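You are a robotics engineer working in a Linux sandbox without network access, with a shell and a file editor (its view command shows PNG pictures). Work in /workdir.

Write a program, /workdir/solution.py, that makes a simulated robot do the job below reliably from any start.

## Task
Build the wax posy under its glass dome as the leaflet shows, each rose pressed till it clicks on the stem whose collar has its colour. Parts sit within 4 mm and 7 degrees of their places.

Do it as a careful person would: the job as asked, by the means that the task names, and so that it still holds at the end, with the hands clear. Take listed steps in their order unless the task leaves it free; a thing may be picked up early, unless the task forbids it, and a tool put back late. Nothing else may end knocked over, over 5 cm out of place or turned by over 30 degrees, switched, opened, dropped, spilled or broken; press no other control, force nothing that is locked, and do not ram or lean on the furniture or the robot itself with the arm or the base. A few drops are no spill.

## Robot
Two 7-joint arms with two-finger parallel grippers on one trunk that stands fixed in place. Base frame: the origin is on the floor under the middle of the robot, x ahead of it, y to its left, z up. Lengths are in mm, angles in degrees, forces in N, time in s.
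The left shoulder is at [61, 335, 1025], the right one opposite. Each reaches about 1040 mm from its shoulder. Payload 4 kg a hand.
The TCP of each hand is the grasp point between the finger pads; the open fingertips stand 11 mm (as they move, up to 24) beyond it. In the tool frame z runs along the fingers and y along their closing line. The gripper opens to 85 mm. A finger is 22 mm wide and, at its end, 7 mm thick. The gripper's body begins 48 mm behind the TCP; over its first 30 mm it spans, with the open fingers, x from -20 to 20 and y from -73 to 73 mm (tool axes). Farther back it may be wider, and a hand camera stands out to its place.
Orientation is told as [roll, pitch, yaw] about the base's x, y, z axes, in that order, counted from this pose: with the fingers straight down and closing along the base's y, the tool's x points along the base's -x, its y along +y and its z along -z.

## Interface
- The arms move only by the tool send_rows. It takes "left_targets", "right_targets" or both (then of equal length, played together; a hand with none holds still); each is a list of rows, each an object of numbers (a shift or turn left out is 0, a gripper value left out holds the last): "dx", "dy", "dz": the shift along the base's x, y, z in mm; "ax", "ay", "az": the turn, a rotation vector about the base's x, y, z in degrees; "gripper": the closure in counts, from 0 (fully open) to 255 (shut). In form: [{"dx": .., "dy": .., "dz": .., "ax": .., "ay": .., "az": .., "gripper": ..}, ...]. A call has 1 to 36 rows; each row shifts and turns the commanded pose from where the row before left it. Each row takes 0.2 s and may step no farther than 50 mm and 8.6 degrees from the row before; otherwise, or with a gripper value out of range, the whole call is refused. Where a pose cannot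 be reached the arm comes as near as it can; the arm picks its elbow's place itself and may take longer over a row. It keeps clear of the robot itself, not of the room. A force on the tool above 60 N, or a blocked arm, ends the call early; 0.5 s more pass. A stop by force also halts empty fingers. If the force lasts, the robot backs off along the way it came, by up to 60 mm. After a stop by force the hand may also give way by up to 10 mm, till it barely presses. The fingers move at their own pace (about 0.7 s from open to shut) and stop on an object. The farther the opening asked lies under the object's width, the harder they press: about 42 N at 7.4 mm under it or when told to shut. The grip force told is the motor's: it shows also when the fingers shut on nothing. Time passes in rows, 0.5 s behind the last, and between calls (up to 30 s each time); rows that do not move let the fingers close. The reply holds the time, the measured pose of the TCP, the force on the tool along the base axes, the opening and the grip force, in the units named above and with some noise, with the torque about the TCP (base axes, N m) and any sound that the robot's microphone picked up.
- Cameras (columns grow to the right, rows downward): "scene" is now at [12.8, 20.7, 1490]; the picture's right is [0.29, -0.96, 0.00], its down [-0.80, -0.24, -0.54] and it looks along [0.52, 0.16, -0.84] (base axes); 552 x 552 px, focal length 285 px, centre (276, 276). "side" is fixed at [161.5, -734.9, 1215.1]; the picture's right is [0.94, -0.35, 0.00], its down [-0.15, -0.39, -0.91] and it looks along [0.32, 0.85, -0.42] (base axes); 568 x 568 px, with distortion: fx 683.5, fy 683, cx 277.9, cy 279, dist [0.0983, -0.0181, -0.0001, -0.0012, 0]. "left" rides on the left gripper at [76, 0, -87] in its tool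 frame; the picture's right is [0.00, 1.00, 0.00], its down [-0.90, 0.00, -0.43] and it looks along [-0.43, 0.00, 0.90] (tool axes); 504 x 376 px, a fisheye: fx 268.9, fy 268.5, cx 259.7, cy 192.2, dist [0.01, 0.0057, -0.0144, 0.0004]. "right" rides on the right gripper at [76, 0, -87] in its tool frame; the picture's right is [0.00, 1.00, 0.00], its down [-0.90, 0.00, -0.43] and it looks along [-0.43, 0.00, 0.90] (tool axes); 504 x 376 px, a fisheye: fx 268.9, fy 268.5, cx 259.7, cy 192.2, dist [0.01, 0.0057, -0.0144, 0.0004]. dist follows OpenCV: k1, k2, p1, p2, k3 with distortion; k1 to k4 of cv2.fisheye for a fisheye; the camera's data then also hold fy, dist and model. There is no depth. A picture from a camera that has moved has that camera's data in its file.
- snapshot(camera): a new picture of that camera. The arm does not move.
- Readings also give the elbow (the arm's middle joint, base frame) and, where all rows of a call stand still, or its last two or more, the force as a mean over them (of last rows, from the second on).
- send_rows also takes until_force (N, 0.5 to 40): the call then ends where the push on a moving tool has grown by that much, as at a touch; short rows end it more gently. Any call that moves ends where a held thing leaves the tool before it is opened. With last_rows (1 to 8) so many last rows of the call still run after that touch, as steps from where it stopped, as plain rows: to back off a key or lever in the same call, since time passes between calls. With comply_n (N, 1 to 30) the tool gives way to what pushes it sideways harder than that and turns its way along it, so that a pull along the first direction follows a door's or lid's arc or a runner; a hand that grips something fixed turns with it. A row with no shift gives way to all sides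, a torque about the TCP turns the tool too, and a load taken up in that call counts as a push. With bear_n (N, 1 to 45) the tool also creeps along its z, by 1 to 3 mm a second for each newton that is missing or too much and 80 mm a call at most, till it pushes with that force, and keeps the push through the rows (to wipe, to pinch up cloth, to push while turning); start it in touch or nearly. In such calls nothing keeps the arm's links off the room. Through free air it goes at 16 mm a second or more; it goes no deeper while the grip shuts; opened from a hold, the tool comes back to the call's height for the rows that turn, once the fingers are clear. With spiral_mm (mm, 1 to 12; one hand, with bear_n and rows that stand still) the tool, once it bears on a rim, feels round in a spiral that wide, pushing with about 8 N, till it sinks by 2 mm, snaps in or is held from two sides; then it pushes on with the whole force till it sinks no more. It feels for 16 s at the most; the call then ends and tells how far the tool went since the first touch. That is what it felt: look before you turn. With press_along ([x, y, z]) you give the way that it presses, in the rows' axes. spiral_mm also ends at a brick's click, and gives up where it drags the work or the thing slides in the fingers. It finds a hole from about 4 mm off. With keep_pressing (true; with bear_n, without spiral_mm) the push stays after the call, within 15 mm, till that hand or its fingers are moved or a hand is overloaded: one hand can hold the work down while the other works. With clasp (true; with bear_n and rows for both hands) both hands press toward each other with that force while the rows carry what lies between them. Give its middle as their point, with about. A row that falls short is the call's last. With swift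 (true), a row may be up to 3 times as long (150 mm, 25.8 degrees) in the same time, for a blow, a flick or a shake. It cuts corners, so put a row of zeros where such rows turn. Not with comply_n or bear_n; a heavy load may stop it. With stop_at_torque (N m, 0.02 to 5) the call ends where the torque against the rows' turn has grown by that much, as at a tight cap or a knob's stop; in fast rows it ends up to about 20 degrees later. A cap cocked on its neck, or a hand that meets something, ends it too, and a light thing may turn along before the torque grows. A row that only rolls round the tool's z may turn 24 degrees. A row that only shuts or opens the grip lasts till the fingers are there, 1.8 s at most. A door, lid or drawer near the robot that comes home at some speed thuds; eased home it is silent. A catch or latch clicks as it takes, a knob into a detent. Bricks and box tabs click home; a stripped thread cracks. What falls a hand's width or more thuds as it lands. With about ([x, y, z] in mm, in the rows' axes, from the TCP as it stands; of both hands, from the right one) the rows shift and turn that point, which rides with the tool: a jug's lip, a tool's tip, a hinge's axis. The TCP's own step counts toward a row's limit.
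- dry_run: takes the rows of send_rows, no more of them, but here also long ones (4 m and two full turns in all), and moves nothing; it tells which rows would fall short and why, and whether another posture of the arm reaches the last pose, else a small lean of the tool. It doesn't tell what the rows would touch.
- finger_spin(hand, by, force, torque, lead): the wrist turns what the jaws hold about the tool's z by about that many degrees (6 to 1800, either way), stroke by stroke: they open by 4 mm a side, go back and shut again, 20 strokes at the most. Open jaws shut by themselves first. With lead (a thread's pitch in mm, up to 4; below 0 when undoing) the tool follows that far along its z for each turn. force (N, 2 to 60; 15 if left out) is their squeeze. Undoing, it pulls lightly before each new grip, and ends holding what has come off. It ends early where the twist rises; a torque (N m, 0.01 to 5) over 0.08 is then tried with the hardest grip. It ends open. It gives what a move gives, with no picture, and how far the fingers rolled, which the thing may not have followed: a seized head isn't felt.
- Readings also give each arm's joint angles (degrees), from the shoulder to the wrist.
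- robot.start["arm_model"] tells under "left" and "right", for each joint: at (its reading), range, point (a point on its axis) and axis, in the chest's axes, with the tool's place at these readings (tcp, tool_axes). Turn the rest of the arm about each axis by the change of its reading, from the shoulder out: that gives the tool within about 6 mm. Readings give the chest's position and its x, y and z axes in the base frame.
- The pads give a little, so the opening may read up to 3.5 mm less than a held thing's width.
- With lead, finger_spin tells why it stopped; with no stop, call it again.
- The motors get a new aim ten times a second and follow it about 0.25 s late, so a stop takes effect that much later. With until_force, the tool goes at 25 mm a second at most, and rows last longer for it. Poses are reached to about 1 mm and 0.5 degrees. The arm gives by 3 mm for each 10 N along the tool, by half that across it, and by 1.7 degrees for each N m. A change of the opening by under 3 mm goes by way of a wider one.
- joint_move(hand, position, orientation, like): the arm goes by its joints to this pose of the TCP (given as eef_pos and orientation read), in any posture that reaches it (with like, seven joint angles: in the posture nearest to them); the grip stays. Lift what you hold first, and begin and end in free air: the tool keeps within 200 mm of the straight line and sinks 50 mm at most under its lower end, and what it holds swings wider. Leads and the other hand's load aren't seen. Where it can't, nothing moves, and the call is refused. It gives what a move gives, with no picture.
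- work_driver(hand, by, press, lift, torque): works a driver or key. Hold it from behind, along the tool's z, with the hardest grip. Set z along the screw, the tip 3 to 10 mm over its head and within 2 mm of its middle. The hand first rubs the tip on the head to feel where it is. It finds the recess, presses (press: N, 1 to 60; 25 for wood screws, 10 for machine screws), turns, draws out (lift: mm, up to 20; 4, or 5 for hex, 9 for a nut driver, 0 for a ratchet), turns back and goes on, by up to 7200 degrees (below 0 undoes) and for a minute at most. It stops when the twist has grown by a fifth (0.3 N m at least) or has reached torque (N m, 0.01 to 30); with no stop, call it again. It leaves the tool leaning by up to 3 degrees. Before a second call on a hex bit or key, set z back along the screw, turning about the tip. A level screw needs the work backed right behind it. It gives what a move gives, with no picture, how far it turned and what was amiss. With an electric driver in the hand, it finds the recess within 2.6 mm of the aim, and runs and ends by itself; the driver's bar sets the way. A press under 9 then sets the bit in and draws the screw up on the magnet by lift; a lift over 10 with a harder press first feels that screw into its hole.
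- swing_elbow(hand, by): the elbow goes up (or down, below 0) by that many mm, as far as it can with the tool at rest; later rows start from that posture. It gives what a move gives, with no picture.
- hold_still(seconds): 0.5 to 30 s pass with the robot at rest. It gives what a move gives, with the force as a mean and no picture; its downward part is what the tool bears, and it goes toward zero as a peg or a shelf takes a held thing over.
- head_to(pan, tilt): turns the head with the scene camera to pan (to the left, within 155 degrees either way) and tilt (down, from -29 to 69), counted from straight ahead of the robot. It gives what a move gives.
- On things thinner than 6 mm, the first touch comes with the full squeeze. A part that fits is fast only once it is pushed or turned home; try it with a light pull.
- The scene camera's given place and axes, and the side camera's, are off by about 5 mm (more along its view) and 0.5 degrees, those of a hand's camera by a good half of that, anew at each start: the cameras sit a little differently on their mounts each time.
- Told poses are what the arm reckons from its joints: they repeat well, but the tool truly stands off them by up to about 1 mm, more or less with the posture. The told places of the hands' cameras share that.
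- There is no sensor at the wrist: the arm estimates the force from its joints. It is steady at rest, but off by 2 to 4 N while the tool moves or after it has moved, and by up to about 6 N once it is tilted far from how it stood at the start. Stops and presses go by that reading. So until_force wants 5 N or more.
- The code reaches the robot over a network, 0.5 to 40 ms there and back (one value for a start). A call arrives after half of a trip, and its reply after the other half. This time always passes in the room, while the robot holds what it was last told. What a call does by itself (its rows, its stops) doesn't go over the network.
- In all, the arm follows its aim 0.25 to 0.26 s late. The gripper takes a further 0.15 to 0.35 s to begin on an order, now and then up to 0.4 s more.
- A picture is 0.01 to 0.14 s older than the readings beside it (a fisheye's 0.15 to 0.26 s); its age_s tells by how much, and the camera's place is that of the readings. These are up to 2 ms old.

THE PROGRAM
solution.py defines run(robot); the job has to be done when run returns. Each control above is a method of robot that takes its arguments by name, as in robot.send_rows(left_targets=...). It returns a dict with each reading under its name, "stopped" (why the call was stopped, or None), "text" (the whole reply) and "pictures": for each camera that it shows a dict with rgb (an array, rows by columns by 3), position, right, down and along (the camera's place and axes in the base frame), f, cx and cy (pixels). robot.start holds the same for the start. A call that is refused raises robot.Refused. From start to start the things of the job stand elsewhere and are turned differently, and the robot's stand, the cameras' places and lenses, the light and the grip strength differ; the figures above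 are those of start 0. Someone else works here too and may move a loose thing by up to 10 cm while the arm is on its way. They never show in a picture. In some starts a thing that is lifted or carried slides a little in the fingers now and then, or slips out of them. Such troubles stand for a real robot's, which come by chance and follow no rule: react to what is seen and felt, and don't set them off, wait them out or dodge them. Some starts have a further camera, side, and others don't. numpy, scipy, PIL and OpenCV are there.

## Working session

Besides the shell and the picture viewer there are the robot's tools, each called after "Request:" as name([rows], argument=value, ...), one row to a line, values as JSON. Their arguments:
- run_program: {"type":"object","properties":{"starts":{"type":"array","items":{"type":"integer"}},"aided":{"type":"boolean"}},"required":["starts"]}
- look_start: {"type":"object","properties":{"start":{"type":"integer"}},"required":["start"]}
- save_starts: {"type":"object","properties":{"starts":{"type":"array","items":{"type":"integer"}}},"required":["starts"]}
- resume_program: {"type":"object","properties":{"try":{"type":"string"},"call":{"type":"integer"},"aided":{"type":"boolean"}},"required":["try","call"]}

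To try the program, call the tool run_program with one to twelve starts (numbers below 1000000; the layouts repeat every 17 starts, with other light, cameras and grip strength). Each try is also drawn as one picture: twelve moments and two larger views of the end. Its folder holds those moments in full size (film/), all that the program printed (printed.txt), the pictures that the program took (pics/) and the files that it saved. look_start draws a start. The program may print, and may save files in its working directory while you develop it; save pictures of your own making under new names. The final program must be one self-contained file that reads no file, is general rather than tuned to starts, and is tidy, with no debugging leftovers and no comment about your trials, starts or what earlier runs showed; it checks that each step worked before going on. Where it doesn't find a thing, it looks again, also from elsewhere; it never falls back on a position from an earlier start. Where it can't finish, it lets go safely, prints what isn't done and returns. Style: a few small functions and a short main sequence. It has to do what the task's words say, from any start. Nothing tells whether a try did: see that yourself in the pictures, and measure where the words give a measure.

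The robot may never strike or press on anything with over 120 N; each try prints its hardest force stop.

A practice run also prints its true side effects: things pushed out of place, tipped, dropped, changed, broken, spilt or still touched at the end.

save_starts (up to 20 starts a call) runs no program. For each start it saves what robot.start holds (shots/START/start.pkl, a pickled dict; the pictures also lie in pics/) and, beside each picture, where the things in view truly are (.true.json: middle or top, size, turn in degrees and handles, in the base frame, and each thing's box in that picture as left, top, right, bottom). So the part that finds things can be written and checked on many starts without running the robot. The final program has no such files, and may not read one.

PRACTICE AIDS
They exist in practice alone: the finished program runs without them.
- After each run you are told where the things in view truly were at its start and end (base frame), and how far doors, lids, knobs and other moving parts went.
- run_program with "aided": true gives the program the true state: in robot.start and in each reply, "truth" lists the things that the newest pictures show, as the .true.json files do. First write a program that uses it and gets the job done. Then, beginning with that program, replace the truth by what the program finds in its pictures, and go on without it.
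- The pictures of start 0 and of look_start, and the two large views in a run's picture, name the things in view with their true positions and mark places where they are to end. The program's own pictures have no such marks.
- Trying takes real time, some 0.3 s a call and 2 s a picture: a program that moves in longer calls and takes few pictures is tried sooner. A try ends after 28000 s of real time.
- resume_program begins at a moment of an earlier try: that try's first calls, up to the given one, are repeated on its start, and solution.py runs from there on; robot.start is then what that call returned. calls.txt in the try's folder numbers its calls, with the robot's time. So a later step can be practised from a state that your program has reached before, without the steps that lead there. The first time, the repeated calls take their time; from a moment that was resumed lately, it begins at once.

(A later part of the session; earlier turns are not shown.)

```bash
cd /workdir && cat src/10_geometry.py src/15_shapes.py src/20_vision.py
```

```text
"""Builds the wax posy: holder, leaves, stems, roses and dome, in the leaflet's order.

Lengths are in mm, angles in degrees, poses are 4x4 matrices in the base frame.
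"""
from collections import namedtuple
from functools import cache
from heapq import merge
from itertools import islice, product

import cv2
import numpy as np
from scipy.spatial.transform import Rotation
from scipy.stats import siegelslopes

# ---------------------------------------------------------------- the kit, as the leaflet shows it

# For each colour: the stem's length and the heading of its socket seen from above (None is the middle one).
STEMS = {'yellow': (42, 240), 'red': (55, 120), 'pink': (68, 0), 'white': (97, None)}
SLOTS = (60, 180, 300)
SOCKET_CIRCLE, SLOT_CIRCLE = 29.1, 32.1
WAX = {'yellow': 'yellow', 'red': 'rosy', 'pink': 'rosy', 'white': 'white'}

# ---------------------------------------------------------------- geometry

UP = np.array([0., 0., 1.])
FINGERS_DOWN = np.diag([-1., 1., -1.])


def rot(x=0., y=0., z=0.):
    return cv2.Rodrigues(np.radians([x, y, z]))[0]


def rotvec(R):
    return Rotation.from_matrix(R).as_rotvec(degrees=True)


def pose(R=np.eye(3), p=(0, 0, 0)):
    T = np.eye(4)
    T[:3, :3], T[:3, 3] = R, p
    return T


def inverse(T):
    return pose(T[:3, :3].T, -T[:3, :3].T @ T[:3, 3])


def moved(T, shift):
    return pose(T[:3, :3], T[:3, 3] + shift)


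def apply(T, points):
    return np.asarray(points, float) @ T[:3, :3].T + T[:3, 3]


def unit(v):
    return v / (np.linalg.norm(v, axis=-1, keepdims=True) + 1e-12)


def angle(a, b):
    return np.degrees(np.arccos(np.clip(unit(a) @ unit(b), -1, 1)))


def heading(v):
    return np.degrees(np.arctan2(v[1], v[0]))


def toward(degrees):
    return np.array([np.cos(np.radians(degrees)), np.sin(np.radians(degrees)), 0.])


def wrap(degrees, period=360):
    return (degrees + period / 2) % period - period / 2


def swing(a, b):
    """The shortest rotation that takes direction a to direction b."""
    axis = np.cross(a, b)
    return rot(*(unit(axis) if np.linalg.norm(axis) > 1e-9 else np.array([1., 0, 0])) * angle(a, b))


def hand_turn(yaw, pitch=0.):
    """Orientation of a hand; a positive pitch leans it away from its camera."""
    return rot(z=yaw) @ rot(y=pitch) @ FINGERS_DOWN


def best_first(matches):
    return sorted(matches, key=lambda match: -match[0])


# ---------------------------------------------------------------- shapes
# A shape is a list of convex pieces. A part's origin is the middle of its foot and z is its upright axis.

Piece = namedtuple('Piece', 'colour corners rough', defaults=[1])


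def box(x, y, z):
    return np.array([(a, b, c) for a in x for b in y for c in z], float)


def lathe(*profile, count=48):
    """Points on circles given as (radius, height)."""
    circle = np.array([toward(a) for a in np.linspace(0, 360, count, endpoint=False)])
    return np.vstack([radius * circle + z * UP for radius, z in profile])


def mirrored(points, axis):
    return points * (1 - 2 * np.eye(3)[axis])


def fingertip(opening):
    return np.sqrt(57.5 ** 2 - (opening / 2 - 5.6) ** 2) - 33


def finger_boxes(opening):
    """Lower and upper corners, in the tool's frame, of boxes that hold the fingers, their links and the palm."""
    y, z = opening / 2, fingertip(opening)
    one = np.array([[(-11, y, z - 38), (11, y + 7, z)], [(-8, y + 7, z - 38), (8, y + 14, z - 6)],
                    [(-19.5, y + 2, z - 66), (19.5, y + 32, z - 33)],
                    [(-19.5, min(y, 12), -100), (19.5, 60 + 0.15 * opening, z - 50)]])
    return np.vstack([one, np.sort(mirrored(one, 1), axis=1), [[(-20, -38, -100), (20, 38, -46)]]])


PAD_EDGE = np.array([(11, 0, z) for z in np.linspace(-37.7, -10, 6)] + [(0, 0, 0)]
                    + [(5.6, 0, -5.4) + 5.4 * toward(a)[[0, 2, 1]] for a in range(0, 91, 15)])
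PAD_FACE = np.vstack([PAD_EDGE, mirrored(PAD_EDGE, 0)])


def pad_shape(view):
    """The dark rubber and the light edge of both finger pads."""
    at = np.array([0, view.opening / 2 + 0.15, fingertip(view.opening)])
    one = [Piece('rubber', np.vstack([PAD_FACE, PAD_FACE + [0, 1.35, 0]]) + at),
           Piece('steel', box([11], [1.35, 6.6], [-37.7, -18]) + at)]
    return one + [Piece(piece.colour, mirrored(piece.corners, 1)) for piece in one]


def holder_shape(seated):
    shape = [Piece('green', lathe((46, 5 * seated), (46, 5), count=72)),
             Piece('green', lathe((8, 5), (8, 32), count=24)), Piece('hole', lathe((2.6, 29.9), count=24))]
    for turn in (0, 120, 240):
        socket, slot = SOCKET_CIRCLE * toward(turn), pose(rot(z=turn + 60), SLOT_CIRCLE * toward(turn + 60))
        shape += [Piece('green', lathe((6.3, 5), (6.3, 19.2), count=24) + socket),
                  Piece('hole', lathe((2.6, 17.9), count=24) + socket),
                  Piece('green', apply(slot, box([-5.9, 5.9], [-9.5, 9.5], [5, 16.7]))),
                  Piece('hole', apply(slot, box([-3.5, 3.5], [-7.4, 7.4], [17])))]
    return shape


def leaf_shape():
    """The blade bends toward +y."""
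    edge = np.array([(8.4, -0.6, 22), (10.1, -0.3, 26), (11.5, 1.1, 30), (11.8, 2.9, 34), (10.9, 5.2, 38),
                     (8.7, 7.9, 41.5), (5.5, 11.2, 44.5), (0, 14.9, 47.4)])
    rib = edge * [0, 1, 1] - edge[:, :1] * [0, 0.25, 0]
    return [Piece('green', box([-6, 6], [-2.1, 2.1], [0, 13])),
            Piece('green', box([-7.6, 7.6], [-2.7, 2.7], [12.7, 22.3])),
            Piece('green', np.vstack([edge, mirrored(edge, 0), rib]))]


def stem_shape(colour, length, sunk=0):
    shape = [Piece('shaft', lathe((1.8, 0), (2.4, 1), (2.4, length - 17), count=16)),
             Piece(WAX[colour], lathe((2.4, -18.8), (4.9, -14.8), (4.9, -8), count=24) + length * UP),
             Piece('shaft', lathe((2.4, length - 8), (2.4, length - 1), (1.8, length), count=16))]
    return shape + [Piece('cover', lathe((7, 0), (7, sunk), count=16))] * (sunk > 0)


def rose_shape(colour):
    return [Piece('green', lathe((5.8, 0), (7.7, 10), count=24)),
            Piece(WAX[colour], lathe((7.7, 10), (15, 15), (17.9, 20), (19.3, 25), (17.6, 29), (9, 33.5)), 3)]


def rest_shape(width, length, upright, places):
    return [Piece('wood', box([-width / 2, width / 2], [-length / 2, length / 2], [7, 10])),
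            *(Piece('cover', upright + [x, y, 0]) for x, y in places)]


REST_SHAPES = [rest_shape(109, 109, lathe((2, 18), count=6), [(x, y) for x in (-35, 35) for y in (-35, 35)]),
               rest_shape(38, 159, lathe((6.3, 24), count=12), [(0, y) for y in (-60, -20, 20, 60)]),
               rest_shape(38, 139, box([-6, 6], [-9.5, 9.5], [21]), [(0, y) for y in (-48, 0, 48)])]
BASE_SHAPE = [Piece('walnut', lathe((71.7, 2.2), (71.7, 9), (63.5, 18), (52, 27), count=96))]
DOME_SHAPE = [Piece('yellow', lathe((10.7, 171), (10.7, 181.5), (8.5, 183.5), count=24)),
              Piece('yellow', lathe((11.9, 159), (6, 162), count=24)),
              Piece('gilt', lathe((58.7, 1), (58.7, 6), count=72)), Piece('within gilt', lathe((54.5, 3.5), count=72)),
              Piece('glass', lathe((58, 0), (58, 125), (45, 148), (20, 160), count=36))]


# ---------------------------------------------------------------- pictures

# Lower and upper limits of hue, saturation and brightness, from log ratios to the table's colour.
COLOURS = {
    'table': ((-180, 0, -0.9), (180, 0.1, 0.5)),
    'white': ((-75, 0.11, -0.6), (-20, 0.36, 1)),
    'green': ((-150, 0.2, -2.4), (-88, 3, 1)),
    'shaft': ((-150, 0.25, -2.4), (-68, 3, 0.1)),
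    'leaf': ((-130, 0.52, -0.8), (-95, 3, 1)),
    'yellow': ((-87, 0.68, -1.6), (-61, 4, 1)),
    'wood': ((-64, 0.38, -0.6), (-46, 0.8, 1)),
    'walnut': ((-50, 0.26, -2.2), (-20, 1.2, -0.2)),
    'pink': ((-14, 0.3, -2), (25, 0.9, 1)),
    'red': ((-15, 0.85, -3), (15, 4, 0)),
    'rosy': ((-17, 0.3, -3), (25, 4, 1)),
    'cover': ((0, 9, 0), (0, 9, 0)),
}
# Edges that are told by how red, green and blue change from the inside to the outside.
CONTRASTS = {'hole': (.6, .6, .6), 'rubber': (.6, .6, .6), 'steel': (-.6, -.6, -.6), 'shaft': (.8, .2, .5),
             'gilt': (-.5, -.5, 1), 'within gilt': (.5, .5, -1)}


def table_colour(rgb):
    """The table is the bluest bright surface in view."""
    bright = rgb[rgb[..., 1] > 60]
    blueness = bright[:, 2] / (bright[:, 0] + 1)
    return np.median(bright[blueness > np.percentile(blueness, 90)], axis=0)


class View:
    """A picture of a hand's camera, with the hand's pose and a mask for each colour."""

    def __init__(self, arm, picture):
        self.arm, self.hand, self.opening = arm, arm.pose, arm.opening
        axes = Rotation.from_matrix(np.c_[picture['right'], picture['down'], picture['along']]).as_matrix()
        self.told = inverse(self.hand) @ pose(axes, picture['position'])
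        self.focal = np.array([picture['f'], picture['fy']])
        self.centre = np.array([picture['cx'], picture['cy']])
        self.bend = np.r_[picture['dist'][::-1], 1]
        self.rgb = picture['rgb'].astype(np.float32)
        smooth = cv2.GaussianBlur(self.rgb, (0, 0), 0.8) + 4
        if arm.table_colour is None:
            arm.table_colour = table_colour(smooth)
        log = np.log(smooth / arm.table_colour).astype(np.float32)
        red, blue = log[..., 0] - log[..., 1], log[..., 2] - log[..., 1]
        tones = np.dstack([np.degrees(np.arctan2(blue, red)), np.hypot(red, blue), log[..., 1]])
        self.masks = {name: cv2.inRange(tones, *np.float64(limits)) // 255 for name, limits in COLOURS.items()}
        height, width = self.rgb.shape[:2]
        coarse = np.dstack(np.meshgrid(np.arange(2, width, 4), np.arange(2, height, 4)))
        self.free = cv2.resize(np.uint8(self.sees(self.eye[:3, 3] + 500 * self.rays(coarse))), (width, height))

    @property
    def eye(self):
        return self.hand @ self.arm.mount @ self.told

    def pixels(self, points):
        local = apply(inverse(self.eye), points)
        side = np.linalg.norm(local[..., :2], axis=-1, keepdims=True) + 1e-9
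        off = np.arctan2(side, local[..., 2:])
        return self.centre + self.focal * local[..., :2] / side * off * np.polyval(self.bend, np.minimum(off, 1.3) ** 2)

    def rays(self, pixels):
        flat = (np.asarray(pixels, float) - self.centre) / self.focal
        off = bent = np.linalg.norm(flat, axis=-1, keepdims=True) + 1e-9
        for _ in range(4):
            off = bent / np.polyval(self.bend, off ** 2)
        return np.concatenate([flat / bent * np.sin(off), np.cos(off)], -1) @ self.eye[:3, :3].T

    def at_height(self, pixels, z):
        rays = self.rays(pixels)
        return self.eye[:3, 3] + rays * (z - self.eye[2, 3]) / np.minimum(rays[..., 2:], -1e-3)

    def sees(self, points):
        """Which points lie in the picture and not behind the gripper."""
        pixels = self.pixels(points)
        free = (pixels > 4).all(-1) & (pixels < np.array(self.rgb.shape[1::-1]) - 5).all(-1)
        free &= np.linalg.norm((pixels - self.centre) / self.focal, axis=-1) < 1
        start = (self.arm.mount @ self.told)[:3, 3]
        way = apply(inverse(self.hand), points) - start + 1e-9
        for low, high in finger_boxes(self.opening):
            a, b = (low - start) / way, (high - start) / way
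            enters = np.minimum(a, b).max(-1)
            free &= (enters > np.maximum(a, b).min(-1)) | (enters > 0.985)
        return free

    def sample(self, image, pixels):
        flat = pixels.reshape(-1, pixels.shape[-2], 2).astype(np.float32)
        values = cv2.remap(np.float32(image), flat, None, cv2.INTER_LINEAR, borderMode=cv2.BORDER_REPLICATE)
        return values.reshape(pixels.shape[:-1] + image.shape[2:])


# ---------------------------------------------------------------- fitting shapes to pictures

def outline(view, shape, T):
    """For each piece of a shape, the points on its outline that are in sight, and their normals in the picture."""
    hulls = []
    for piece in shape:
        pixels = view.pixels(apply(T, piece.corners))
        order = cv2.convexHull(pixels.astype(np.float32), returnPoints=False)[:, 0]
        order = np.r_[order, order[0]]
        sides = np.diff(pixels[order], axis=0)
        hulls.append((piece, piece.corners[order], pixels[order], sides, unit(sides[:, ::-1] * [1, -1])))
    eye = apply(inverse(T), view.eye[:3, 3])
    for piece, corners, _, sides, normals in hulls:
        ends = np.r_[0, np.cumsum(np.linalg.norm(sides, axis=1))]
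        steps = np.arange(0, ends[-1], max(1.5, ends[-1] / 160))[1:]
        points = np.stack([np.interp(steps, ends, corners[:, k]) for k in range(3)], -1)
        normals = normals[np.searchsorted(ends, steps) - 1]
        outside = view.pixels(apply(T, points)) + 1.2 * normals
        keep = view.sees(apply(T, points)) | (piece.colour in ('rubber', 'steel'))
        for other, _, pixels, _, faces in hulls:
            if other is not piece and other.colour in COLOURS and piece.colour in COLOURS:
                before = np.linalg.norm(points - eye, axis=1) < np.linalg.norm(other.corners.mean(0) - eye) - 3
                beside = (outside @ faces.T - (pixels[:-1] * faces).sum(1)).max(1) > 0
                keep &= beside | before & (other.colour != piece.colour)
        if keep.any() and piece.colour not in ('cover', 'glass'):
            yield piece, points[keep], normals[keep]


def find_edges(view, colour, pixels, normals, reach):
    """How far out along each normal the picture shows the edge, and how clearly."""
    steps = np.arange(-reach - 3, reach + 3.1, 0.5)
    lines = pixels[:, None] + steps[:, None] * normals[:, None]
    profile = view.sample(view.rgb, lines)
    change = (profile[:, 2:] + profile[:, 1:-1] - profile[:, :-2] - np.roll(profile, 1, 1)[:, :-2])[:, 1:]
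    change, steps = change[:, 2:-2], steps[4:-3] - 0.25
    if colour in CONTRASTS:
        slope, gate = np.maximum(0, change @ CONTRASTS[colour]), 1
    else:
        inside = view.sample(view.masks[colour], lines)
        slope = np.linalg.norm(change, axis=2)
        gate = (inside[:, :-7] + inside[:, 1:-6]) * (2 - inside[:, 6:-1] - inside[:, 7:]) / 4
    strength = gate * slope / (slope + 25)
    peaks = (slope >= np.roll(slope, 1, 1)) & (slope > np.roll(slope, -1, 1))
    score = strength * peaks * np.exp(-0.5 * (steps / reach) ** 2)
    rows, best = np.arange(len(pixels)), score[:, 1:-1].argmax(1) + 1
    before, top, after = (slope[rows, best + k] for k in (-1, 0, 1))
    offset = steps[best] + 0.25 * np.clip((after - before) / (2 * top - before - after + 1e-6), -1, 1)
    return offset, np.where(score[rows, best] > 0.12, strength[rows, best], 0)


def fit(shape, guess, views, spread, axes=None, reach=8, in_hand=False):
    """The pose near the guess at which a shape's outline lies on the edges in the pictures.

    The spread tells how far the guess may be off along and about the given axes, or else its own. With in_hand,
    poses count from the tool. Returns the pose and the share of the outline that was found.
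    """
    def nudged(change):
        return axes @ pose(rot(*change[3:]), change[:3]) @ local

    axes = guess if axes is None else axes
    local, change, spread = inverse(axes) @ guess, np.zeros(6), np.asarray(spread, float) + 1e-4
    for reach in (reach, reach, (reach + 2) / 2, 3, 2, 2):
        T, slopes, offsets, weights = nudged(change), [np.zeros((0, 6))], [[]], [[]]
        for view in views:
            frame = view.hand if in_hand else np.eye(4)
            for piece, points, normals in outline(view, shape(view) if callable(shape) else shape, frame @ T):
                pixels = view.pixels(apply(frame @ T, points))
                offset, weight = find_edges(view, piece.colour, pixels, normals, round(reach) + piece.rough - 1)
                shifted = view.pixels([apply(frame @ nudged(change + d), points) for d in 0.01 * np.eye(6)])
                slopes.append(100 * ((shifted - pixels) * normals).sum(-1).T / piece.rough)
                offsets.append(offset / piece.rough)
                weights.append(weight)
        slopes, offsets, weights = map(np.concatenate, (slopes, offsets, weights))
        step = np.zeros(6)
        for tolerance in np.geomspace(reach, max(0.5, reach / 5), 6):
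            trust = weights / (1 + ((offsets - slopes @ step) / tolerance) ** 2) ** 2
            step = np.linalg.solve(slopes.T * trust @ slopes + np.diag(spread ** -2),
                                   slopes.T @ (trust * offsets) - change / spread ** 2)
        change += step
    found = (weights > 0) & (abs(offsets - slopes @ step) < 1)
    return nudged(change), found.sum() / max(len(found), 20)


def overlap(shape, T, views):
    """How well a shape, painted into the pictures, matches their colours: from 0 to 1."""
    pieces = [(piece.colour, apply(T, piece.corners)) for piece in shape if piece.colour in COLOURS]
    colours, scores = sorted({colour for colour, _ in pieces} - {'cover'}) + ['cover'], []
    for view in views:
        pieces.sort(key=lambda piece: -np.linalg.norm(piece[1].mean(0) - view.eye[:3, 3]))
        hulls = [cv2.convexHull(view.pixels(corners).round().astype(np.int32)) for _, corners in pieces]
        painted = np.zeros(view.rgb.shape[:2], np.uint8)
        for (colour, _), hull in zip(pieces, hulls):
            cv2.fillConvexPoly(painted, hull, colours.index(colour) + 1)
        x, y, w, h = cv2.boundingRect(np.vstack(hulls))
        window = np.s_[max(y - 6, 0):max(y + h + 6, 0), max(x - 6, 0):max(x + w + 6, 0)]
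        painted, free = painted[window], view.free[window] > 0
        if painted[free].any():
            near = (cv2.dilate(painted, np.ones((11, 11))) > 0) & free & (painted != len(colours))
            wanted = np.array([painted[near] == i for i in range(1, len(colours))])
            shown = np.array([view.masks[colour][window][near] > 0 for colour in colours[:-1]])
            scores.append((wanted & shown).any(0).sum() / max(1, (wanted | shown).any(0).sum()))
    return np.mean(scores) if scores else 0.


def calibrate(arm, views):
    """Corrects the camera's told place on the hand by where it sees the finger pads."""
    guesses = [pose(p=shift) for shift in ((0, 0, 0), (3, 0, 3), (-3, 0, -3), (0, 3, 0), (0, -3, 0))]
    fits = [fit(pad_shape, guess, views[:2], [3, 3, 3, .3, .3, .3], in_hand=True) for guess in guesses]
    arm.mount = inverse(max(fits, key=lambda found: found[1])[0]) @ arm.mount
    arm.mount = inverse(fit(pad_shape, np.eye(4), views, [1, 1, 1, .3, .3, .3], reach=3, in_hand=True)[0]) @ arm.mount
```

```bash
cd /workdir && cat src/30_arm.py src/40_scene.py src/45_map.py
```

```text
# ---------------------------------------------------------------- arms

class Mishap(Exception):
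    """A step did not go as planned."""


class Arm:
    """One arm. A hand's course is [x, y, z, yaw, lean x, lean y], with the yaw unwrapped as the wrist turns."""

    def __init__(self, robot, side):
        self.robot, self.side = robot, side
        self.sign = 1 if side == 'left' else -1
        self.shoulder = np.array([61., 335. * self.sign, 1025.])
        self.parking = pose(hand_turn(90 * self.sign), [330, 500 * self.sign, 1050])
        self.mount, self.table_colour = np.eye(4), None
        self.part, self.hold, self.held_at, self.heard = None, None, 0, ''
        self.read(robot.start)

    def read(self, reply):
        turn = Rotation.from_euler('xyz', reply[self.side + '_orientation'], degrees=True).as_matrix()
        self.pose = pose(turn @ FINGERS_DOWN, reply[self.side + '_eef_pos'])
        self.opening = reply[self.side + '_opening']
        self.joints, self.elbow = reply[self.side + '_joint angles'], reply[self.side + '_elbow']
        self.heard += str(reply.get('heard', ''))

    def span(self, T):
        """From the shoulder to the wrist."""
        return T[:3, 3] - 310 * T[:3, 2] - self.shoulder

    def top_elbow(self, T):
        way, length = unit(self.span(T)), np.linalg.norm(self.span(T))
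        along = (421 ** 2 - 314 ** 2 + length ** 2) / (2 * length)
        return self.shoulder + along * way + np.sqrt(max(0, 421 ** 2 - along ** 2)) * unit(UP - way[2] * way)

    def strain(self, T):
        """How near a pose brings the arm to its limits; over 1 it is out of reach."""
        span = self.span(T)
        roll = self.course(T)[3] - heading(span) - 180 * self.sign
        bend = angle(self.shoulder + span - self.top_elbow(T), T[:3, 2])
        return max(abs(np.linalg.norm(span) - 500) / 215, abs(roll) / 165, bend / 116)

    def course(self, T, near=None):
        lean = swing(UP, -T[:3, 2])
        yaw = heading((lean.T @ T[:3, :3] @ FINGERS_DOWN)[:, 0])
        near = heading(self.span(T)) + 180 * self.sign if near is None else near
        return np.r_[T[:3, 3], near + wrap(yaw - near), rotvec(lean)[:2]]

    def path(self, start, targets, step, turn):
        """Poses on straight lines through the targets, turning the way that the wrist allows."""
        roll = self.joints[6] / 2 if start is self.pose else 0
        here, poses = self.course(start, heading(self.span(start)) + (180 - roll) * self.sign), []
        for target in targets:
            there = self.course(target, here[3] if abs(wrap(self.course(target)[3] - here[3])) < 10 else None)
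            count = np.ceil(max(1e-6, np.linalg.norm((there - here)[:3]) / step, np.linalg.norm((there - here)[3:]) / turn))
            poses += [pose(rot(*c[4:]) @ rot(z=c[3]) @ FINGERS_DOWN, c[:3]) for c in np.linspace(here, there, int(count) + 1)[1:]]
            here = there
        return poses

    def rows(self, poses):
        changes = [np.r_[b[:3, 3] - a[:3, 3], rotvec(b[:3, :3] @ a[:3, :3].T)] for a, b in zip([self.pose] + poses, poses)]
        return [dict(zip(('dx', 'dy', 'dz', 'ax', 'ay', 'az'), map(float, change))) for change in changes]

    def reaches(self, targets):
        try:
            reply = self.robot.dry_run(**{self.side + '_targets': self.rows(self.path(self.pose, targets, 300, 40))})
        except self.robot.Refused:
            return False
        return 'every row is in reach' in reply['text']

    def send(self, rows):
        for i in range(0, len(rows), 36):
            reply = self.robot.send_rows(**{self.side + '_targets': rows[i:i + 36]})
            self.read(reply)
            if reply['stopped']:
                raise Mishap(f'the {self.side} arm was stopped: {reply["stopped"]}')
            if self.part and self.opening < max(2, self.held_at - 5):
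                raise Mishap(f'the {self.part.name} is no longer held')

    def go(self, *targets, step=40):
        for target in targets:
            self.send(self.rows(self.path(self.pose, [target], step, step / 5)))
            if np.linalg.norm(self.pose[:3, 3] - target[:3, 3]) > 9 or np.linalg.norm(rotvec(self.pose[:3, :3].T @ target[:3, :3])) > 4:
                raise Mishap(f'the {self.side} arm fell short')

    def grip(self, opening):
        self.send([{'gripper': float(np.clip(255 * (1 - opening / 85), 0, 255))}])

    def raise_elbow(self):
        sag = self.top_elbow(self.pose)[2] - self.elbow[2]
        if sag > 40:
            self.read(self.robot.swing_elbow(hand=self.side, by=float(sag)))

    def look(self):
        self.send([{}] * 2)
        return View(self, self.robot.snapshot(camera=self.side)['pictures'][self.side])


# ---------------------------------------------------------------- the parts, and finding them

class Part:
    """A piece of the kit. It is found by the patch of its colour that lies round its mark, and held at its grip."""
    rests = [(0, 0)]                # tilts in which it comes to rest, each with the height of what it rests on
    turns = [0]                     # headings to try while it stands upright
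    wobble = 0.2                    # how far it may lean then
    spins = range(0, 360, 15)       # turns about its axis that change nothing
    leans = (20, 28, 12, 36, 44)    # angles of the hand to its axis, the best first
    bite = 6                        # how far from the fingertips it is held
    depth = 9                       # how far it goes into its seat
    press, give = 0, 1.7            # how far past its seat the hand may aim, and how far it may then lag
    least = 0.6                     # the lowest score at which it counts as found
    hovers = (45,)                  # heights over its seat from which to take aim

    def __init__(self, name, shape, colour, mark, radius, grip=None, width=None):
        self.name, self.shape, self.colour, self.radius, self.width = name, shape, colour, radius, width
        self.mark, self.grip = np.array(mark, float), np.array(grip or mark, float)
        self.corners = np.vstack([piece.corners for piece in shape])
        self.held_shape = self.seated_shape = shape
        self.lying = next((tilt for tilt, _ in self.rests if tilt), 0)
        self.pose, self.done, self.support, self.views = None, False, None, []

    def resting(self, tilt, turn, spot, floor):
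        """The pose in which the part rests on a floor of that height with its mark over the spot."""
        R = rot(z=turn) @ rot(x=-tilt)
        return pose(R, np.r_[spot[:2] - (R @ self.mark)[:2], floor - (self.corners @ R[2]).min()])

    def seats(self):
        return [seat @ pose(rot(z=spin)) for seat in self.places() for spin in self.spins]

    def refresh(self, views):
        """Measures the part anew where it stands; tells whether it is still there."""
        T, share = fit(self.seated_shape, self.pose, views, self.play)
        if share > 0.3:
            self.pose = T
        return share > 0.3


class Base(Part):
    play = (4, 4, 2, 0.1, 0.1, 0)

    def __init__(self):
        super().__init__('base', BASE_SHAPE, 'walnut', (0, 0, 18), 68)


class Holder(Part):
    turns, spins, leans = range(0, 120, 20), (0, 120, 240), (0, 12, 20, -12, 28)
    play = (4, 4, 2, 0.3, 0.3, 3)

    def __init__(self, base):
        super().__init__('holder', holder_shape(False), 'green', (0, 0, 8), 46, (0, 0, 27), 16)
        self.support, self.seated_shape = base, holder_shape(True)

    def places(self):
        return [pose(p=self.support.pose[:3, 3] + 18 * UP)]

    def place(self, circle, direction):
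        """The floor of the socket that lies in this direction from the middle."""
        turn = wrap(heading(self.pose[:3, 0]), 120) + direction
        return pose(rot(z=turn - 90), self.pose[:3, 3] + circle * toward(turn) + 6 * UP)


class Leaf(Part):
    rests = [(73, 0), (86, 4), (73, 10), (73, 22), (-90, 0), (-90, 10)]
    spins, leans, depth = (0,), (28, 36, 20, 44, 52), 11
    play = (1, 1, 1.5, 4, 3, 4)

    def __init__(self, holder, leaves):
        super().__init__('leaf', leaf_shape(), 'leaf', (0, 3, 33), 10, (0, 3, 34), 22.8)
        self.support, self.leaves = holder, leaves

    def places(self):
        slots = [self.support.place(SLOT_CIRCLE, direction) for direction in SLOTS]
        filled = [leaf.pose[:3, 3] for leaf in self.leaves if leaf.done]
        return [slot for slot in slots if all(np.linalg.norm(slot[:3, 3] - foot) > 20 for foot in filled)]


class Stem(Part):
    rests, wobble = [(0, 10), (87, 0), (87, 10), (87, 22)], 1.5
    least = 0.38
    play = (0.7, 0.7, 1, 3, 3, 0)

    def __init__(self, holder, colour):
        self.length, self.direction = STEMS[colour]
        super().__init__(colour + ' stem', stem_shape(colour, self.length, 12), WAX[colour], (0, 0, self.length - 12),
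                         4.5, width=9.6)
        self.depth = 26 if self.direction is None else 13
        self.support, self.hovers = holder, (self.depth + 35,)
        self.held_shape, self.seated_shape = stem_shape(colour, self.length), stem_shape(colour, self.length, self.depth)

    def places(self):
        return [self.support.place(0, 0) if self.direction is None else self.support.place(SOCKET_CIRCLE, self.direction)]

    def refresh(self, views):
        if self.support.refresh(views):
            self.pose = pose(self.pose[:3, :3], self.places()[0][:3, 3])
        return super().refresh(views)


class Rose(Part):
    rests, wobble = [(0, 0), (0, 10), (60, 0), (60, 10), (60, 22)], 1
    bite, depth, hovers, press, give = 10, 8, (36,), 9, 6
    play = (2, 2, 1.5, 2, 2, 0)

    def __init__(self, stem, colour):
        super().__init__(colour + ' rose', rose_shape(colour), colour, (0, 0, 23), 18, (0, 0, 25), 38)
        self.support = stem

    def places(self):
        return [pose(p=apply(self.support.pose, self.support.length * UP) - self.depth * UP)]


class Dome(Part):
    leans, bite, hovers = (0, 12, 20, -12, 28), 11, (150, 22)
    play = (3, 3, 3, 1, 1, 0)

    def __init__(self, base):
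        super().__init__('dome', DOME_SHAPE, 'yellow', (0, 0, 174), 11, (0, 0, 176), 22)
        self.support = base

    def places(self):
        return [pose(p=self.support.pose[:3, 3] + 17.5 * UP)]


def presence(part, T, views):
    """How much of the patch round a part's mark shows its colour."""
    mark, shares = apply(T, part.mark), []
    for view in views:
        size = part.radius * view.focal[0] / np.linalg.norm(mark - view.eye[:3, 3])
        pixels = view.pixels(mark) + size * lathe((0.5, 0), (0.85, 0), count=16)[:, :2]
        shares += list(view.sample(view.masks[part.colour], pixels)[view.sample(view.free, pixels) > 0.9])
    return np.mean(shares) if shares else 0.


def patches(part, views, heights, allowed):
    """Places, the likeliest first, at which all views show a patch of the part's colour and size."""
    spots = []
    for view in views:
        mask = cv2.morphologyEx(view.masks[part.colour], cv2.MORPH_CLOSE, np.ones((3, 3)))
        depth = cv2.GaussianBlur(cv2.distanceTransform(mask, cv2.DIST_L2, 5), (0, 0), 1.5)
        peaks = np.argwhere((depth == cv2.dilate(depth, np.ones((7, 7)))) & (depth * view.free > 0.07 * part.radius))
        spots += [view.at_height(peaks[:, ::-1], z) for z in heights]
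    spots = np.vstack(spots)
    spots, best = spots[allowed(spots)][:30000], []
    if not len(spots):
        return best
    votes, voters = 0, 0.5
    for view in views:
        pixels = view.pixels(spots)
        size = part.radius * view.focal[0] / np.linalg.norm(spots - view.eye[:3, 3], axis=1)
        inner, outer = (view.sample(view.masks[part.colour], pixels[:, None] + size[:, None, None] * ring[:, :2]).mean(1)
                        for ring in (lathe((0.3, 0), (0.7, 0), count=8), lathe((1.6, 0), count=16)))
        free = view.sample(view.free, pixels)
        votes, voters = votes + free * (inner - outer), voters + free
    score = votes / voters
    while score.max() > min(0.35, 0.017 * part.radius) and len(best) < 10:
        best.append(spots[score.argmax()])
        score[np.linalg.norm((spots - best[-1])[:, :2], axis=1) < max(part.radius, 12)] = 0
    return best


def settle(part, guess, views, reach=8):
    """Fits a part that lies about, and tells how well it then matches the pictures."""
    upright = guess[2, 2] > 0.99
    tilt = part.wobble if upright else 4
    spread = [4, 4, 2, tilt, tilt, 0 if upright and len(part.turns) == 1 else 10]
    T, share = fit(part.shape, guess, views, spread, pose(p=apply(guess, part.mark)), reach)
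    floating = max(0, abs(apply(T, part.mark)[2] - apply(guess, part.mark)[2]) - 4)
    return 0.6 * overlap(part.shape, T, views) + 0.4 * share + 0.04 * upright - 0.03 * floating, T


def recognise(part, views, table, allowed):
    """Scores and poses of what may be the part in these views, the best first."""
    heights = [apply(part.resting(tilt, 0, UP, table + floor), part.mark)[2] for tilt, floor in part.rests]
    found = []
    for spot in patches(part, views, heights, allowed):
        near = sorted((view for view in views if view.sees(spot[None])[0]),
                      key=lambda view: np.linalg.norm(view.eye[:3, 3] - spot))[:4]
        guesses = []
        for (tilt, floor), height in zip(part.rests, heights):
            if abs(height - spot[2]) < 13 and near:
                centre = near[0].at_height(near[0].pixels(spot), height)
                poses = [part.resting(tilt, turn, centre, table + floor) for turn in (range(0, 360, 20) if tilt else part.turns)]
                scores = np.array([overlap(part.shape, T, near) for T in poses])
                peaks = (scores >= np.roll(scores, 1)) & (scores >= np.roll(scores, -1)) | (tilt == 0)
                guesses += [(scores[i], poses[i]) for i in np.flatnonzero(peaks)]
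        guesses = best_first(guesses)[:6]
        if guesses and guesses[0][0] > max([0.1] + [0.45 * score for score, _ in found]):
            found += best_first(settle(part, T, near) for _, T in guesses)[:1]
    found = best_first(found)
    marks = [apply(T, part.mark) for _, T in found]
    return [match for i, match in enumerate(found) if all(np.linalg.norm(marks[i] - mark) > 22 for mark in marks[:i])]


# ---------------------------------------------------------------- the table and what stands on it

CELL = 2
GRID = np.dstack(np.meshgrid(np.arange(100., 1000, CELL), np.arange(-600., 800, CELL), [0.], indexing='ij'))[..., :3]


def disc(radius):
    return cv2.getStructuringElement(cv2.MORPH_ELLIPSE, (2 * round(radius / CELL) + 1,) * 2)


def opened(mask, radius):
    return cv2.morphologyEx(np.uint8(mask), cv2.MORPH_OPEN, disc(radius))


def cells(points):
    index = np.clip(np.round((points[..., :2] - GRID[0, 0, :2]) / CELL), 0, np.array(GRID.shape[:2]) - 1).astype(int)
    return index[..., 0], index[..., 1]


def blobs(mask):
    """The connected areas of a mask, the largest first."""
    _, labels, stats, _ = cv2.connectedComponentsWithStats(np.uint8(mask))
    return [labels == i for i in 1 + np.argsort(-stats[1:, cv2.CC_STAT_AREA])]


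def from_above(views, colour, z):
    """For each cell of the grid, how many views show that colour there at that height, and how many see it."""
    shown, seen = 0, 0
    for view in views:
        pixels = view.pixels(GRID + z * UP)
        free = view.sample(view.free, pixels) > 0.9
        shown, seen = shown + free * view.sample(view.masks[colour], pixels), seen + free
    return shown, seen


def emboss(relief, shape, T):
    """Raises a map of heights to the top of a shape."""
    layer = np.zeros_like(relief)
    slices = []
    for piece in shape:
        corners = apply(T, piece.corners)
        slices += [(level, corners[corners[:, 2] > level - 1]) for level in np.unique(np.ceil(corners[:, 2]))]
    for level, corners in best_first(slices)[::-1]:
        cv2.fillConvexPoly(layer, cv2.convexHull(np.int32(np.c_[cells(corners)[::-1]])), float(level))
    np.maximum(relief, layer, out=relief)


def find_rest(blob, views, height):
    """Shape and pose of the wooden rest that best explains an area of the map."""
    corners = cv2.boxPoints(cv2.minAreaRect(np.float32(GRID[blob, :2])))
    short, long = sorted((corners[1] - corners[0], corners[2] - corners[1]), key=np.linalg.norm)
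    guess = pose(rot(z=heading(long) + 90), [*corners.mean(0), height])
    near = sorted(views, key=lambda view: np.linalg.norm(view.eye[:3, 3] - guess[:3, 3]))[:4]
    fits = [(shape, *fit(shape[:1], guess @ pose(p=[0, slide, 0]), near, [4, 8, 1, 0, 0, 3]))
            for shape in (REST_SHAPES[:1] if np.linalg.norm(short) > 70 else REST_SHAPES[1:]) for slide in (-12, 0, 12)]
    return best_first((share + overlap(shape[:1], T, near), shape, T) for shape, T, share in fits)[0][1:]


def find_leaflet(blob):
    """For each cell, how far it lies behind the foot of the leaflet whose shadow in the map is the blob."""
    columns = np.flatnonzero(blob.any(0))
    y, front = GRID[0, columns, 1], GRID[blob[:, columns].argmax(0), 0, 0]
    slope, start = siegelslopes(front, y)
    behind = GRID[..., 0] - start - slope * GRID[..., 1] + 2
    ends = GRID[blob & (abs(behind - 60) < 30), 1]
    return np.where(abs(GRID[..., 1] - (ends.min() + ends.max()) / 2) < np.ptp(ends) / 2 + 4, behind, -1)


class Table:
    """Maps of what stays put: the table's top, the rests, the leaflet, the wall and other people's things."""

    def __init__(self, views, base):
        self.height = base[2, 3]
        self.bare = blobs(opened(from_above(views, 'table', self.height)[0] > 0.9, 4))[0]
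        top = cv2.fillConvexPoly(np.zeros_like(self.bare, np.uint8), cv2.convexHull(cv2.findNonZero(np.uint8(self.bare))), 1)
        shown, seen = from_above(views, 'wood', self.height + 9)
        wood = cv2.morphologyEx(opened((shown > 0.45 * seen + 0.5) * top, 3), cv2.MORPH_CLOSE, np.ones((1, 21)))
        self.taken = (top > 0) & ~self.bare & (wood == 0) & (np.linalg.norm((GRID - base[:3, 3])[..., :2], axis=2) > 80)
        behind = find_leaflet(blobs(opened(self.taken, 25))[0])
        self.taken &= behind < 0
        self.top = (cv2.dilate(top, disc(14)) > 0) & (behind < 10)
        self.relief = np.float32(self.height + np.clip(behind / np.tan(np.radians(21)), 0, 300))
        self.relief[GRID[..., 0] > GRID[top > 0, 0].max() - 6] = 2000
        for blob in blobs(wood):
            if blob.sum() * CELL ** 2 > 2500:
                emboss(self.relief, *find_rest(blob, views, self.height))

    def holds(self, points):
        return self.top[cells(points)]

    def add_strangers(self, parts):
        """Whatever large thing is no part of the kit is given a wide berth."""
        for part in parts:
            if part.pose is not None:
                self.taken &= np.linalg.norm((GRID - part.pose[:3, 3])[..., :2], axis=2) > 50 + np.ptp(part.corners[:, 0]) / 2
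        self.relief = np.maximum(self.relief, opened(self.taken, 16) * np.float32(self.height + 140))
```

```bash
cd /workdir && cat src/50_plan.py; head -70 runs/013_start0/trace.txt | cut -c1-230
```

```text
# ---------------------------------------------------------------- planning

MARGINS = ((2, 0.8), (4, 3), (10, 8))    # sideways and upward: for the fingers, their links and the rest of the arm


def shell(low, high, step):
    points = box(*(np.linspace(a, b, round((b - a) / step) + 2) for a, b in zip(low, high)))
    return points[((points == low) | (points == high)).any(1)]


@cache
def hand_points(opening):
    """Points on the hand and the wrist, in the tool's frame, and for each the margin that it needs."""
    boxes = finger_boxes(opening)
    pad = np.vstack([PAD_FACE + [0, opening / 2 + y, fingertip(opening)] for y in (0, 3.3, 6.6)])
    fingers = np.vstack([pad, mirrored(pad, 1), shell(*boxes[1], 5), shell(*boxes[5], 5)])
    links = np.vstack([shell(*boxes[i], 9) for i in (2, 3, 6, 7, 8)])
    rest = np.vstack([lathe(*((38 if z > -150 else 50, z) for z in range(-78, -380, -14)), count=18),
                      shell((-56, -38, -122), (-30, 38, -79), 14), shell((37, -46, -160), (72, 46, -135), 14),
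                      shell((38, -13, -113), (96, 13, -80), 14)])
    return np.vstack([fingers, links, rest]), np.repeat([0, 1, 2], [len(fingers), len(links), len(rest)])


class Room:
    """The height of everything but the part that is being handled."""

    def __init__(self, world, without=None):
        relief = world.table.relief.copy()
        for part in world.parts:
            if part is not without and part.pose is not None:
                emboss(relief, part.shape, part.pose)
        self.relief = relief
        self.grown = np.array([cv2.dilate(relief, disc(aside)) + up for aside, up in MARGINS])

    def gap(self, arm, T, *openings, load=None):
        """How far the arm could sink from this pose. With a load, given as points, all margins are wide."""
        points, levels = map(np.concatenate, zip(*(hand_points(round(opening)) for opening in openings)))
        wrist = arm.shoulder + arm.span(T)
        forearm = np.linspace(wrist, (wrist + arm.top_elbow(T)) / 2 - 40 * UP, 6)[:, None] + lathe((45, -35), (0, -55), count=8)
        points = np.vstack([apply(T, points if load is None else np.vstack([points, load])), *forearm])
        levels = np.r_[levels, [2] * (len(points) - len(levels))] if load is None else 2
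        return (points[:, 2] - self.grown[(levels, *cells(points))]).min()

    def route(self, arm, start, goal, opening, load=np.zeros((0, 3))):
        """Waypoints up, across and down to the goal, as low as is safe; None if there is no way."""
        ways = []
        for back in (0, 120, 240):
            middle = arm.path(start, [goal], np.linalg.norm(goal[:3, 3] - start[:3, 3]) / 1.5 + 1e-3, 999)[0]
            via = [moved(middle, [-min(back, max(0, middle[0, 3] - 300)), 0, 0])] * (back > 0)
            z = max(start[2, 3], goal[2, 3])
            way = [moved(T, (z - T[2, 3]) * UP) for T in (start, *via, goal)]
            rise = max(0, 4 - min(self.gap(arm, T, opening, load=load) for T in arm.path(start, way, 12, 3)[::-1]
                                  if T[2, 3] > z - 0.01))
            way = [moved(T, rise * UP) for T in way]
            if rise < 260 and all(arm.strain(T) < 1.05 for T in way[1:]):
                ways.append((-rise - back / 3, way + [goal]))
                if rise < 60:
                    break
        return best_first(ways)[0][1] if ways else None


def direct_grasps(part, T):
    """Cost, pose and opening of hands that hold the part, lying at T, in a way that suits its seat."""
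    upright = T[2, 2] > 0.9
    for side in range(0, 360, 15) if upright and len(part.spins) > 1 else (90, -90):
        for rank, lean in enumerate(part.leans):
            R = T[:3, :3] @ hand_turn(side, -lean)
            for extra, pad in [(0, (0, 0, -part.bite)), (1, (-4.6, 0, -6))][:1 if upright else 2]:
                if R[2, 2] < -0.5:
                    hand = pose(R, apply(T, part.grip) - R @ (pad + fingertip(part.width) * UP))
                    for room in (13, 8):
                        yield 1.5 * rank + extra + 3 * (room < 10), hand, part.width + room


def rough_grasps(part):
    """The same for hands that hold it just well enough to lay it down elsewhere."""
    for yaw, pitch, along in product(range(0, 360, 15), (0, 15, -15, 30, -30), (0, -8)):
        R = hand_turn(yaw, pitch)
        local = (apply(part.pose, part.corners) - apply(part.pose, part.grip + along * UP)) @ R
        across = local[abs(local[:, 0]) < 12, 1]
        low, high = across.min(), across.max()
        if high - low < 60:
            pad = [-4.6 * np.sign(pitch), -(low + high) / 2, fingertip(high - low) - 6]
            skew = np.degrees(np.arcsin(abs(R[:, 1] @ part.pose[:3, 2])))
            for room in (12, 7):
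                yield (skew / 8 + abs(pitch) / 20 - along / 4 + 3 * (room < 10),
                       pose(R, apply(part.pose, part.grip + along * UP) - R @ pad), high - low + room)


def fitted(room, arm, part, hand, opening):
    """The grasp, raised a little if the fingers need it, and how far; None if it does not fit."""
    rise = max(0, -room.gap(arm, hand, opening, min(opening, part.width)))
    return (moved(hand, rise * UP), rise) if rise < 3 and arm.strain(hand) < 1 else None


def seatings(room, arm, part, hold, start):
    """Numbers of the seats that the arm can serve with the part held like this, and the hand there; the best first."""
    options = []
    for number, seat in enumerate(part.seats()):
        hand = seat @ inverse(hold)
        strain = max(arm.strain(hand), arm.strain(moved(hand, part.hovers[0] * UP)))
        gap = room.gap(arm, hand, part.width, part.width + 9) if strain < 1 else -1
        if gap > 0:
            turn = abs(arm.course(hand)[3] - arm.course(start)[3])
            outside = hand[:2, 0] @ (seat[:2, 3] - part.support.pose[:2, 3]) / SOCKET_CIRCLE
            options.append((-4 * strain ** 4 - turn / 120 - outside + min(gap, 6) / 2, number, hand))
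    return best_first(options)


def lay_downs(world, room, arm, part, hold, start):
    """Hands that lay the part on a free spot from which it is easy to take; the best first."""
    free = CELL * cv2.distanceTransform(np.uint8(world.table.bare & (room.relief <= world.table.height + 1)), cv2.DIST_L2, 5)
    size, now, options = np.ptp(part.corners[:, 0]) / 2 + 30, start @ hold, []
    for spot, turn in product(GRID[::15, ::15][free[::15, ::15] > size], range(-180, 180, 30)):
        cost = np.linalg.norm(spot[:2] - now[:2, 3]) / 100 + abs(turn) / 90 - min(free[cells(spot)], size + 20) / 10
        options.append((-cost, spot, turn))
    for _, spot, turn in best_first(options)[:400]:
        R = rot(z=turn) @ now[:3, :3]
        T = pose(R, np.r_[spot[:2] - (R @ part.mark)[:2], world.table.height + 1 - (part.corners @ R[2]).min()])
        hand = T @ inverse(hold)
        gap = room.gap(arm, hand, part.width, part.width + 25) if arm.strain(hand) < 0.95 else -99
        settled = part.resting(part.lying * (R[2, 2] < 0.9), heading(R[:, 2]) - 90, spot, world.table.height)
        if gap > -5 and any(other.strain(grasp) < 0.85 and room.gap(other, moved(grasp, 3 * UP), opening + 10) > 0
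                            for cost, grasp, opening in direct_grasps(part, settled) if cost < 3 for other in world.arms):
            yield moved(hand, max(0, -gap) * UP)


Plan = namedtuple('Plan', 'cost arm part hand opening direct')


def plans(world, part, direct):
    """Ways to take the part, the best first, for which there is also a way to put it down."""
    room, options = Room(world, part), []
    for cost, hand, opening in direct_grasps(part, part.pose) if direct else rough_grasps(part):
        for arm in world.arms:
            if arm.strain(hand) < 1:
                turn = abs(arm.course(hand)[3] - arm.course(arm.pose)[3])
                cost_here = cost + 4 * arm.strain(hand) ** 4 + turn / 200 + 1.5 * (arm is not world.busy)
                options.append((-cost_here, arm, hand, opening))
    queue = []
    for score, arm, hand, opening in best_first(options):
        grasp = fitted(room, arm, part, hand, opening)
        if grasp:
            queue.append((score - 1.5 * grasp[1], arm, hand, grasp[0], opening))
    for score, arm, ideal, hand, opening in best_first(queue):
        hold = inverse(hand) @ part.pose
        goals = (goal for *_, goal in seatings(room, arm, part, hold, hand)) if direct else lay_downs(world, room, arm, part, hold, hand)
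        for goal in islice(goals, 2):
            there = room.route(arm, arm.pose, moved(hand, 70 * UP), opening)
            onward = room.route(arm, hand, moved(goal, part.hovers[0] * UP), part.width, apply(hold, part.corners))
            if there and onward:
                yield Plan(-score, arm, part, ideal, opening, direct), there + [hand] + onward + [goal]


   1.3    reply {"left joints allow a turn about the tool's z of": [80.0, -360.0]}
   4.4    reply {"left joints allow a turn about the tool's z of": [50.0, -290.0]}
   5.1    reply {"right joints allow a turn about the tool's z of": [350.0, -60.0]}
   8.0    reply {"right joints allow a turn about the tool's z of": [290.0, -130.0]}
  11.7    reply {"left joints allow a turn about the tool's z of": [60.0, -300.0]}
  13.4    reply {"left joints allow a turn about the tool's z of": [60.0, -300.0]}
  13.4   look 0 look_from<find_base<survey [ 351.1   49.6 1051.     0.     0.1  -10.2] j [ 20  11 -35  95  16  69 119]
  14.4    reply {"left joints allow a turn about the tool's z of": [60.0, -300.0]}
  17.8    reply {"left joints allow a turn about the tool's z of": [20.0, -330.0]}
  19.5    reply {"left joints allow a turn about the tool's z of": [20.0, -330.0]}
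  20.7    reply {"left joints allow a turn about the tool's z of": [20.0, -330.0]}
  21.8    reply {"left joints allow a turn about the tool's z of": [40.0, -310.0]}
  22.8    reply {"left joints allow a turn about the tool's z of": [40.0, -310.0]}
  24.0    reply {"left joints allow a turn about the tool's z of": [40.0, -310.0]}
  25.3    reply {"left joints allow a turn about the tool's z of": [20.0, -360.0]}
  26.3    reply {"left joints allow a turn about the tool's z of": [20.0, -360.0]}
  27.5    reply {"left joints allow a turn about the tool's z of": [20.0, -360.0]}
  28.6    reply {"left joints allow a turn about the tool's z of": [90.0, -330.0]}
  29.6    reply {"left joints allow a turn about the tool's z of": [90.0, -330.0]}
  30.4    reply {"right joints allow a turn about the tool's z of": [290.0, -130.0]}
  31.1    reply {"left joints allow a turn about the tool's z of": [20.0, -330.0]}
  34.0    reply {"left joints allow a turn about the tool's z of": [50.0, -290.0]}
  38.0    reply {"right joints allow a turn about the tool's z of": [310.0, -80.0]}
  38.9    reply {"right joints allow a turn about the tool's z of": [310.0, -80.0]}
  40.3    reply {"right joints allow a turn about the tool's z of": [310.0, -80.0]}
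  41.5    reply {"right joints allow a turn about the tool's z of": [320.0, -100.0]}
  42.4    reply {"right joints allow a turn about the tool's z of": [320.0, -100.0]}
  43.8    reply {"right joints allow a turn about the tool's z of": [320.0, -100.0]}
  45.0    reply {"right joints allow a turn about the tool's z of": [290.0, -100.0]}
  45.9    reply {"right joints allow a turn about the tool's z of": [290.0, -100.0]}
  46.9    reply {"right joints allow a turn about the tool's z of": [290.0, -100.0]}
  48.2    reply {"right joints allow a turn about the tool's z of": [320.0, -100.0]}
  49.1    reply {"right joints allow a turn about the tool's z of": [320.0, -100.0]}
  50.3    reply {"right joints allow a turn about the tool's z of": [320.0, -100.0]}
  51.5    reply {"right joints allow a turn about the tool's z of": [330.0, -90.0]}
  52.4    reply {"right joints allow a turn about the tool's z of": [330.0, -90.0]}
  54.0    reply {"right joints allow a turn about the tool's z of": [330.0, -90.0]}
  55.2    reply {"right joints allow a turn about the tool's z of": [320.0, -100.0]}
  56.1    reply {"right joints allow a turn about the tool's z of": [320.0, -100.0]}
  56.1 SURVEY table 740.1 mounts [array([ 1.9,  1. ,  2.2,  0.1, -0.2, -0.1]), array([-0.5,  0.2,  2.1,  0.1, -0.1, -0.3])] cpu 20
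  56.1      base at [450.8 100.3 753.6] tilt 0 ERR [0.8 0.3 0.6] true tilt 0 yaw -90.0
  56.1      holder at [296.1 169.5 756.8] tilt 0 yaw 98 ERR [0.1 0.5 0.8] true tilt 0 yaw -112.0
  56.1      leaf at [ 335.1 -186.8  743.4] tilt 73 yaw 95 ERR [ 1.1 -0.8  0.4] true tilt 73 yaw 94.0
  56.1      leaf at [ 615.1 -175.7  743.4] tilt 71 yaw -27 ERR [1.1 0.3 0.4] true tilt 73 yaw -28.0
  56.1      leaf at [ 298.7 -171.8  742.9] tilt 72 yaw 12 ERR [ 0.7  0.2 -0.1] true tilt 73 yaw 12.0
  56.1      yellow stem at [459.7 -21.6 770.8] tilt 0 ERR [ 0.7 -0.6 -0.2] true tilt 0 yaw -90.0
  56.1      red stem at [ 459.2 -101.6  779. ] tilt 0 ERR [ 0.2 -0.6  2. ] true tilt 0 yaw -90.0
  56.1      pink stem at [459.2 -61.4 785. ] tilt 0 ERR [ 0.2 -0.4  1. ] true tilt 0 yaw -90.0
  56.1      white stem at [ 459.3 -141.5  799.3] tilt 0 ERR [ 0.3 -0.5  1.3] true tilt 0 yaw -90.0
  56.1      yellow rose at [ 500.9 -200.5  756.6] tilt 0 ERR [ 1.9 -0.5 -0.4] true tilt 0 yaw -104.0
  56.1      red rose at [335.2  12.7 757.6] tilt 0 ERR [ 1.2 -0.3  0.6] true tilt 0 yaw -61.0
  56.1      pink rose at [ 345.1 -129.7  767.4] tilt 0 ERR [ 1.1 -0.7  0.4] true tilt 0 yaw 18.0
  56.1      white rose at [368.5 -62.9 767.3] tilt 0 ERR [0.5 0.1 0.3] true tilt 0 yaw 138.0
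  56.1      dome at [399.7 353.1 831.8] tilt 0 ERR [-0.3  0.1  0.8] true tilt 0 yaw 123.0
  56.1 PLAN holder right direct cost 0.4 [296.1 169.6 786.2 -36.9  -0.1  -0. ] open 29 lean 0 cpu 0.4
  77.7    reply {"right joints allow a turn about the tool's z of": [320.0, -100.0]}
  78.5    reply {"right joints allow a turn about the tool's z of": [320.0, -100.0]}
  81.5    reply {"right joints allow a turn about the tool's z of": [260.0, -120.0]}
  82.8    reply {"right joints allow a turn about the tool's z of": [280.0, -130.0]}
  84.6    elbow 44
  85.6    reply {"right joints allow a turn about the tool's z of": [290.0, -130.0]}
  85.6   look 11 take<install [317.7 197.9 856.2 -36.9   0.1  -0.1] j [ 55  48 -17  70  15  63  69]
  86.4    reply {"right joints allow a turn about the tool's z of": [280.0, -130.0]}
  87.3    reply {"right joints allow a turn about the tool's z of": [290.0, -140.0]}
  88.2    reply {"right joints allow a turn about the tool's z of": [290.0, -140.0]}
  88.2   look 12 take<install [296.1 169.8 820.8 -36.9  -0.5   0.2] j [ 54  47 -17  79  15  55  66]
  88.2   still False at [290.3 176.7 756.8] tilt 0 yaw 102 ERR [-5.7  7.7  0.8] true tilt 0 yaw -112.0 score 0.62
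  88.2   take False opening 28.9 F [1.0, 0.8, -0.1]
  88.2 PLAN holder right direct cost 0.2 [290.3 176.7 786.3 -48.3   0.   -0. ] open 29 lean 0 cpu 0.4
  90.5    reply {"right joints allow a turn about the tool's z of": [290.0, -140.0]}
```

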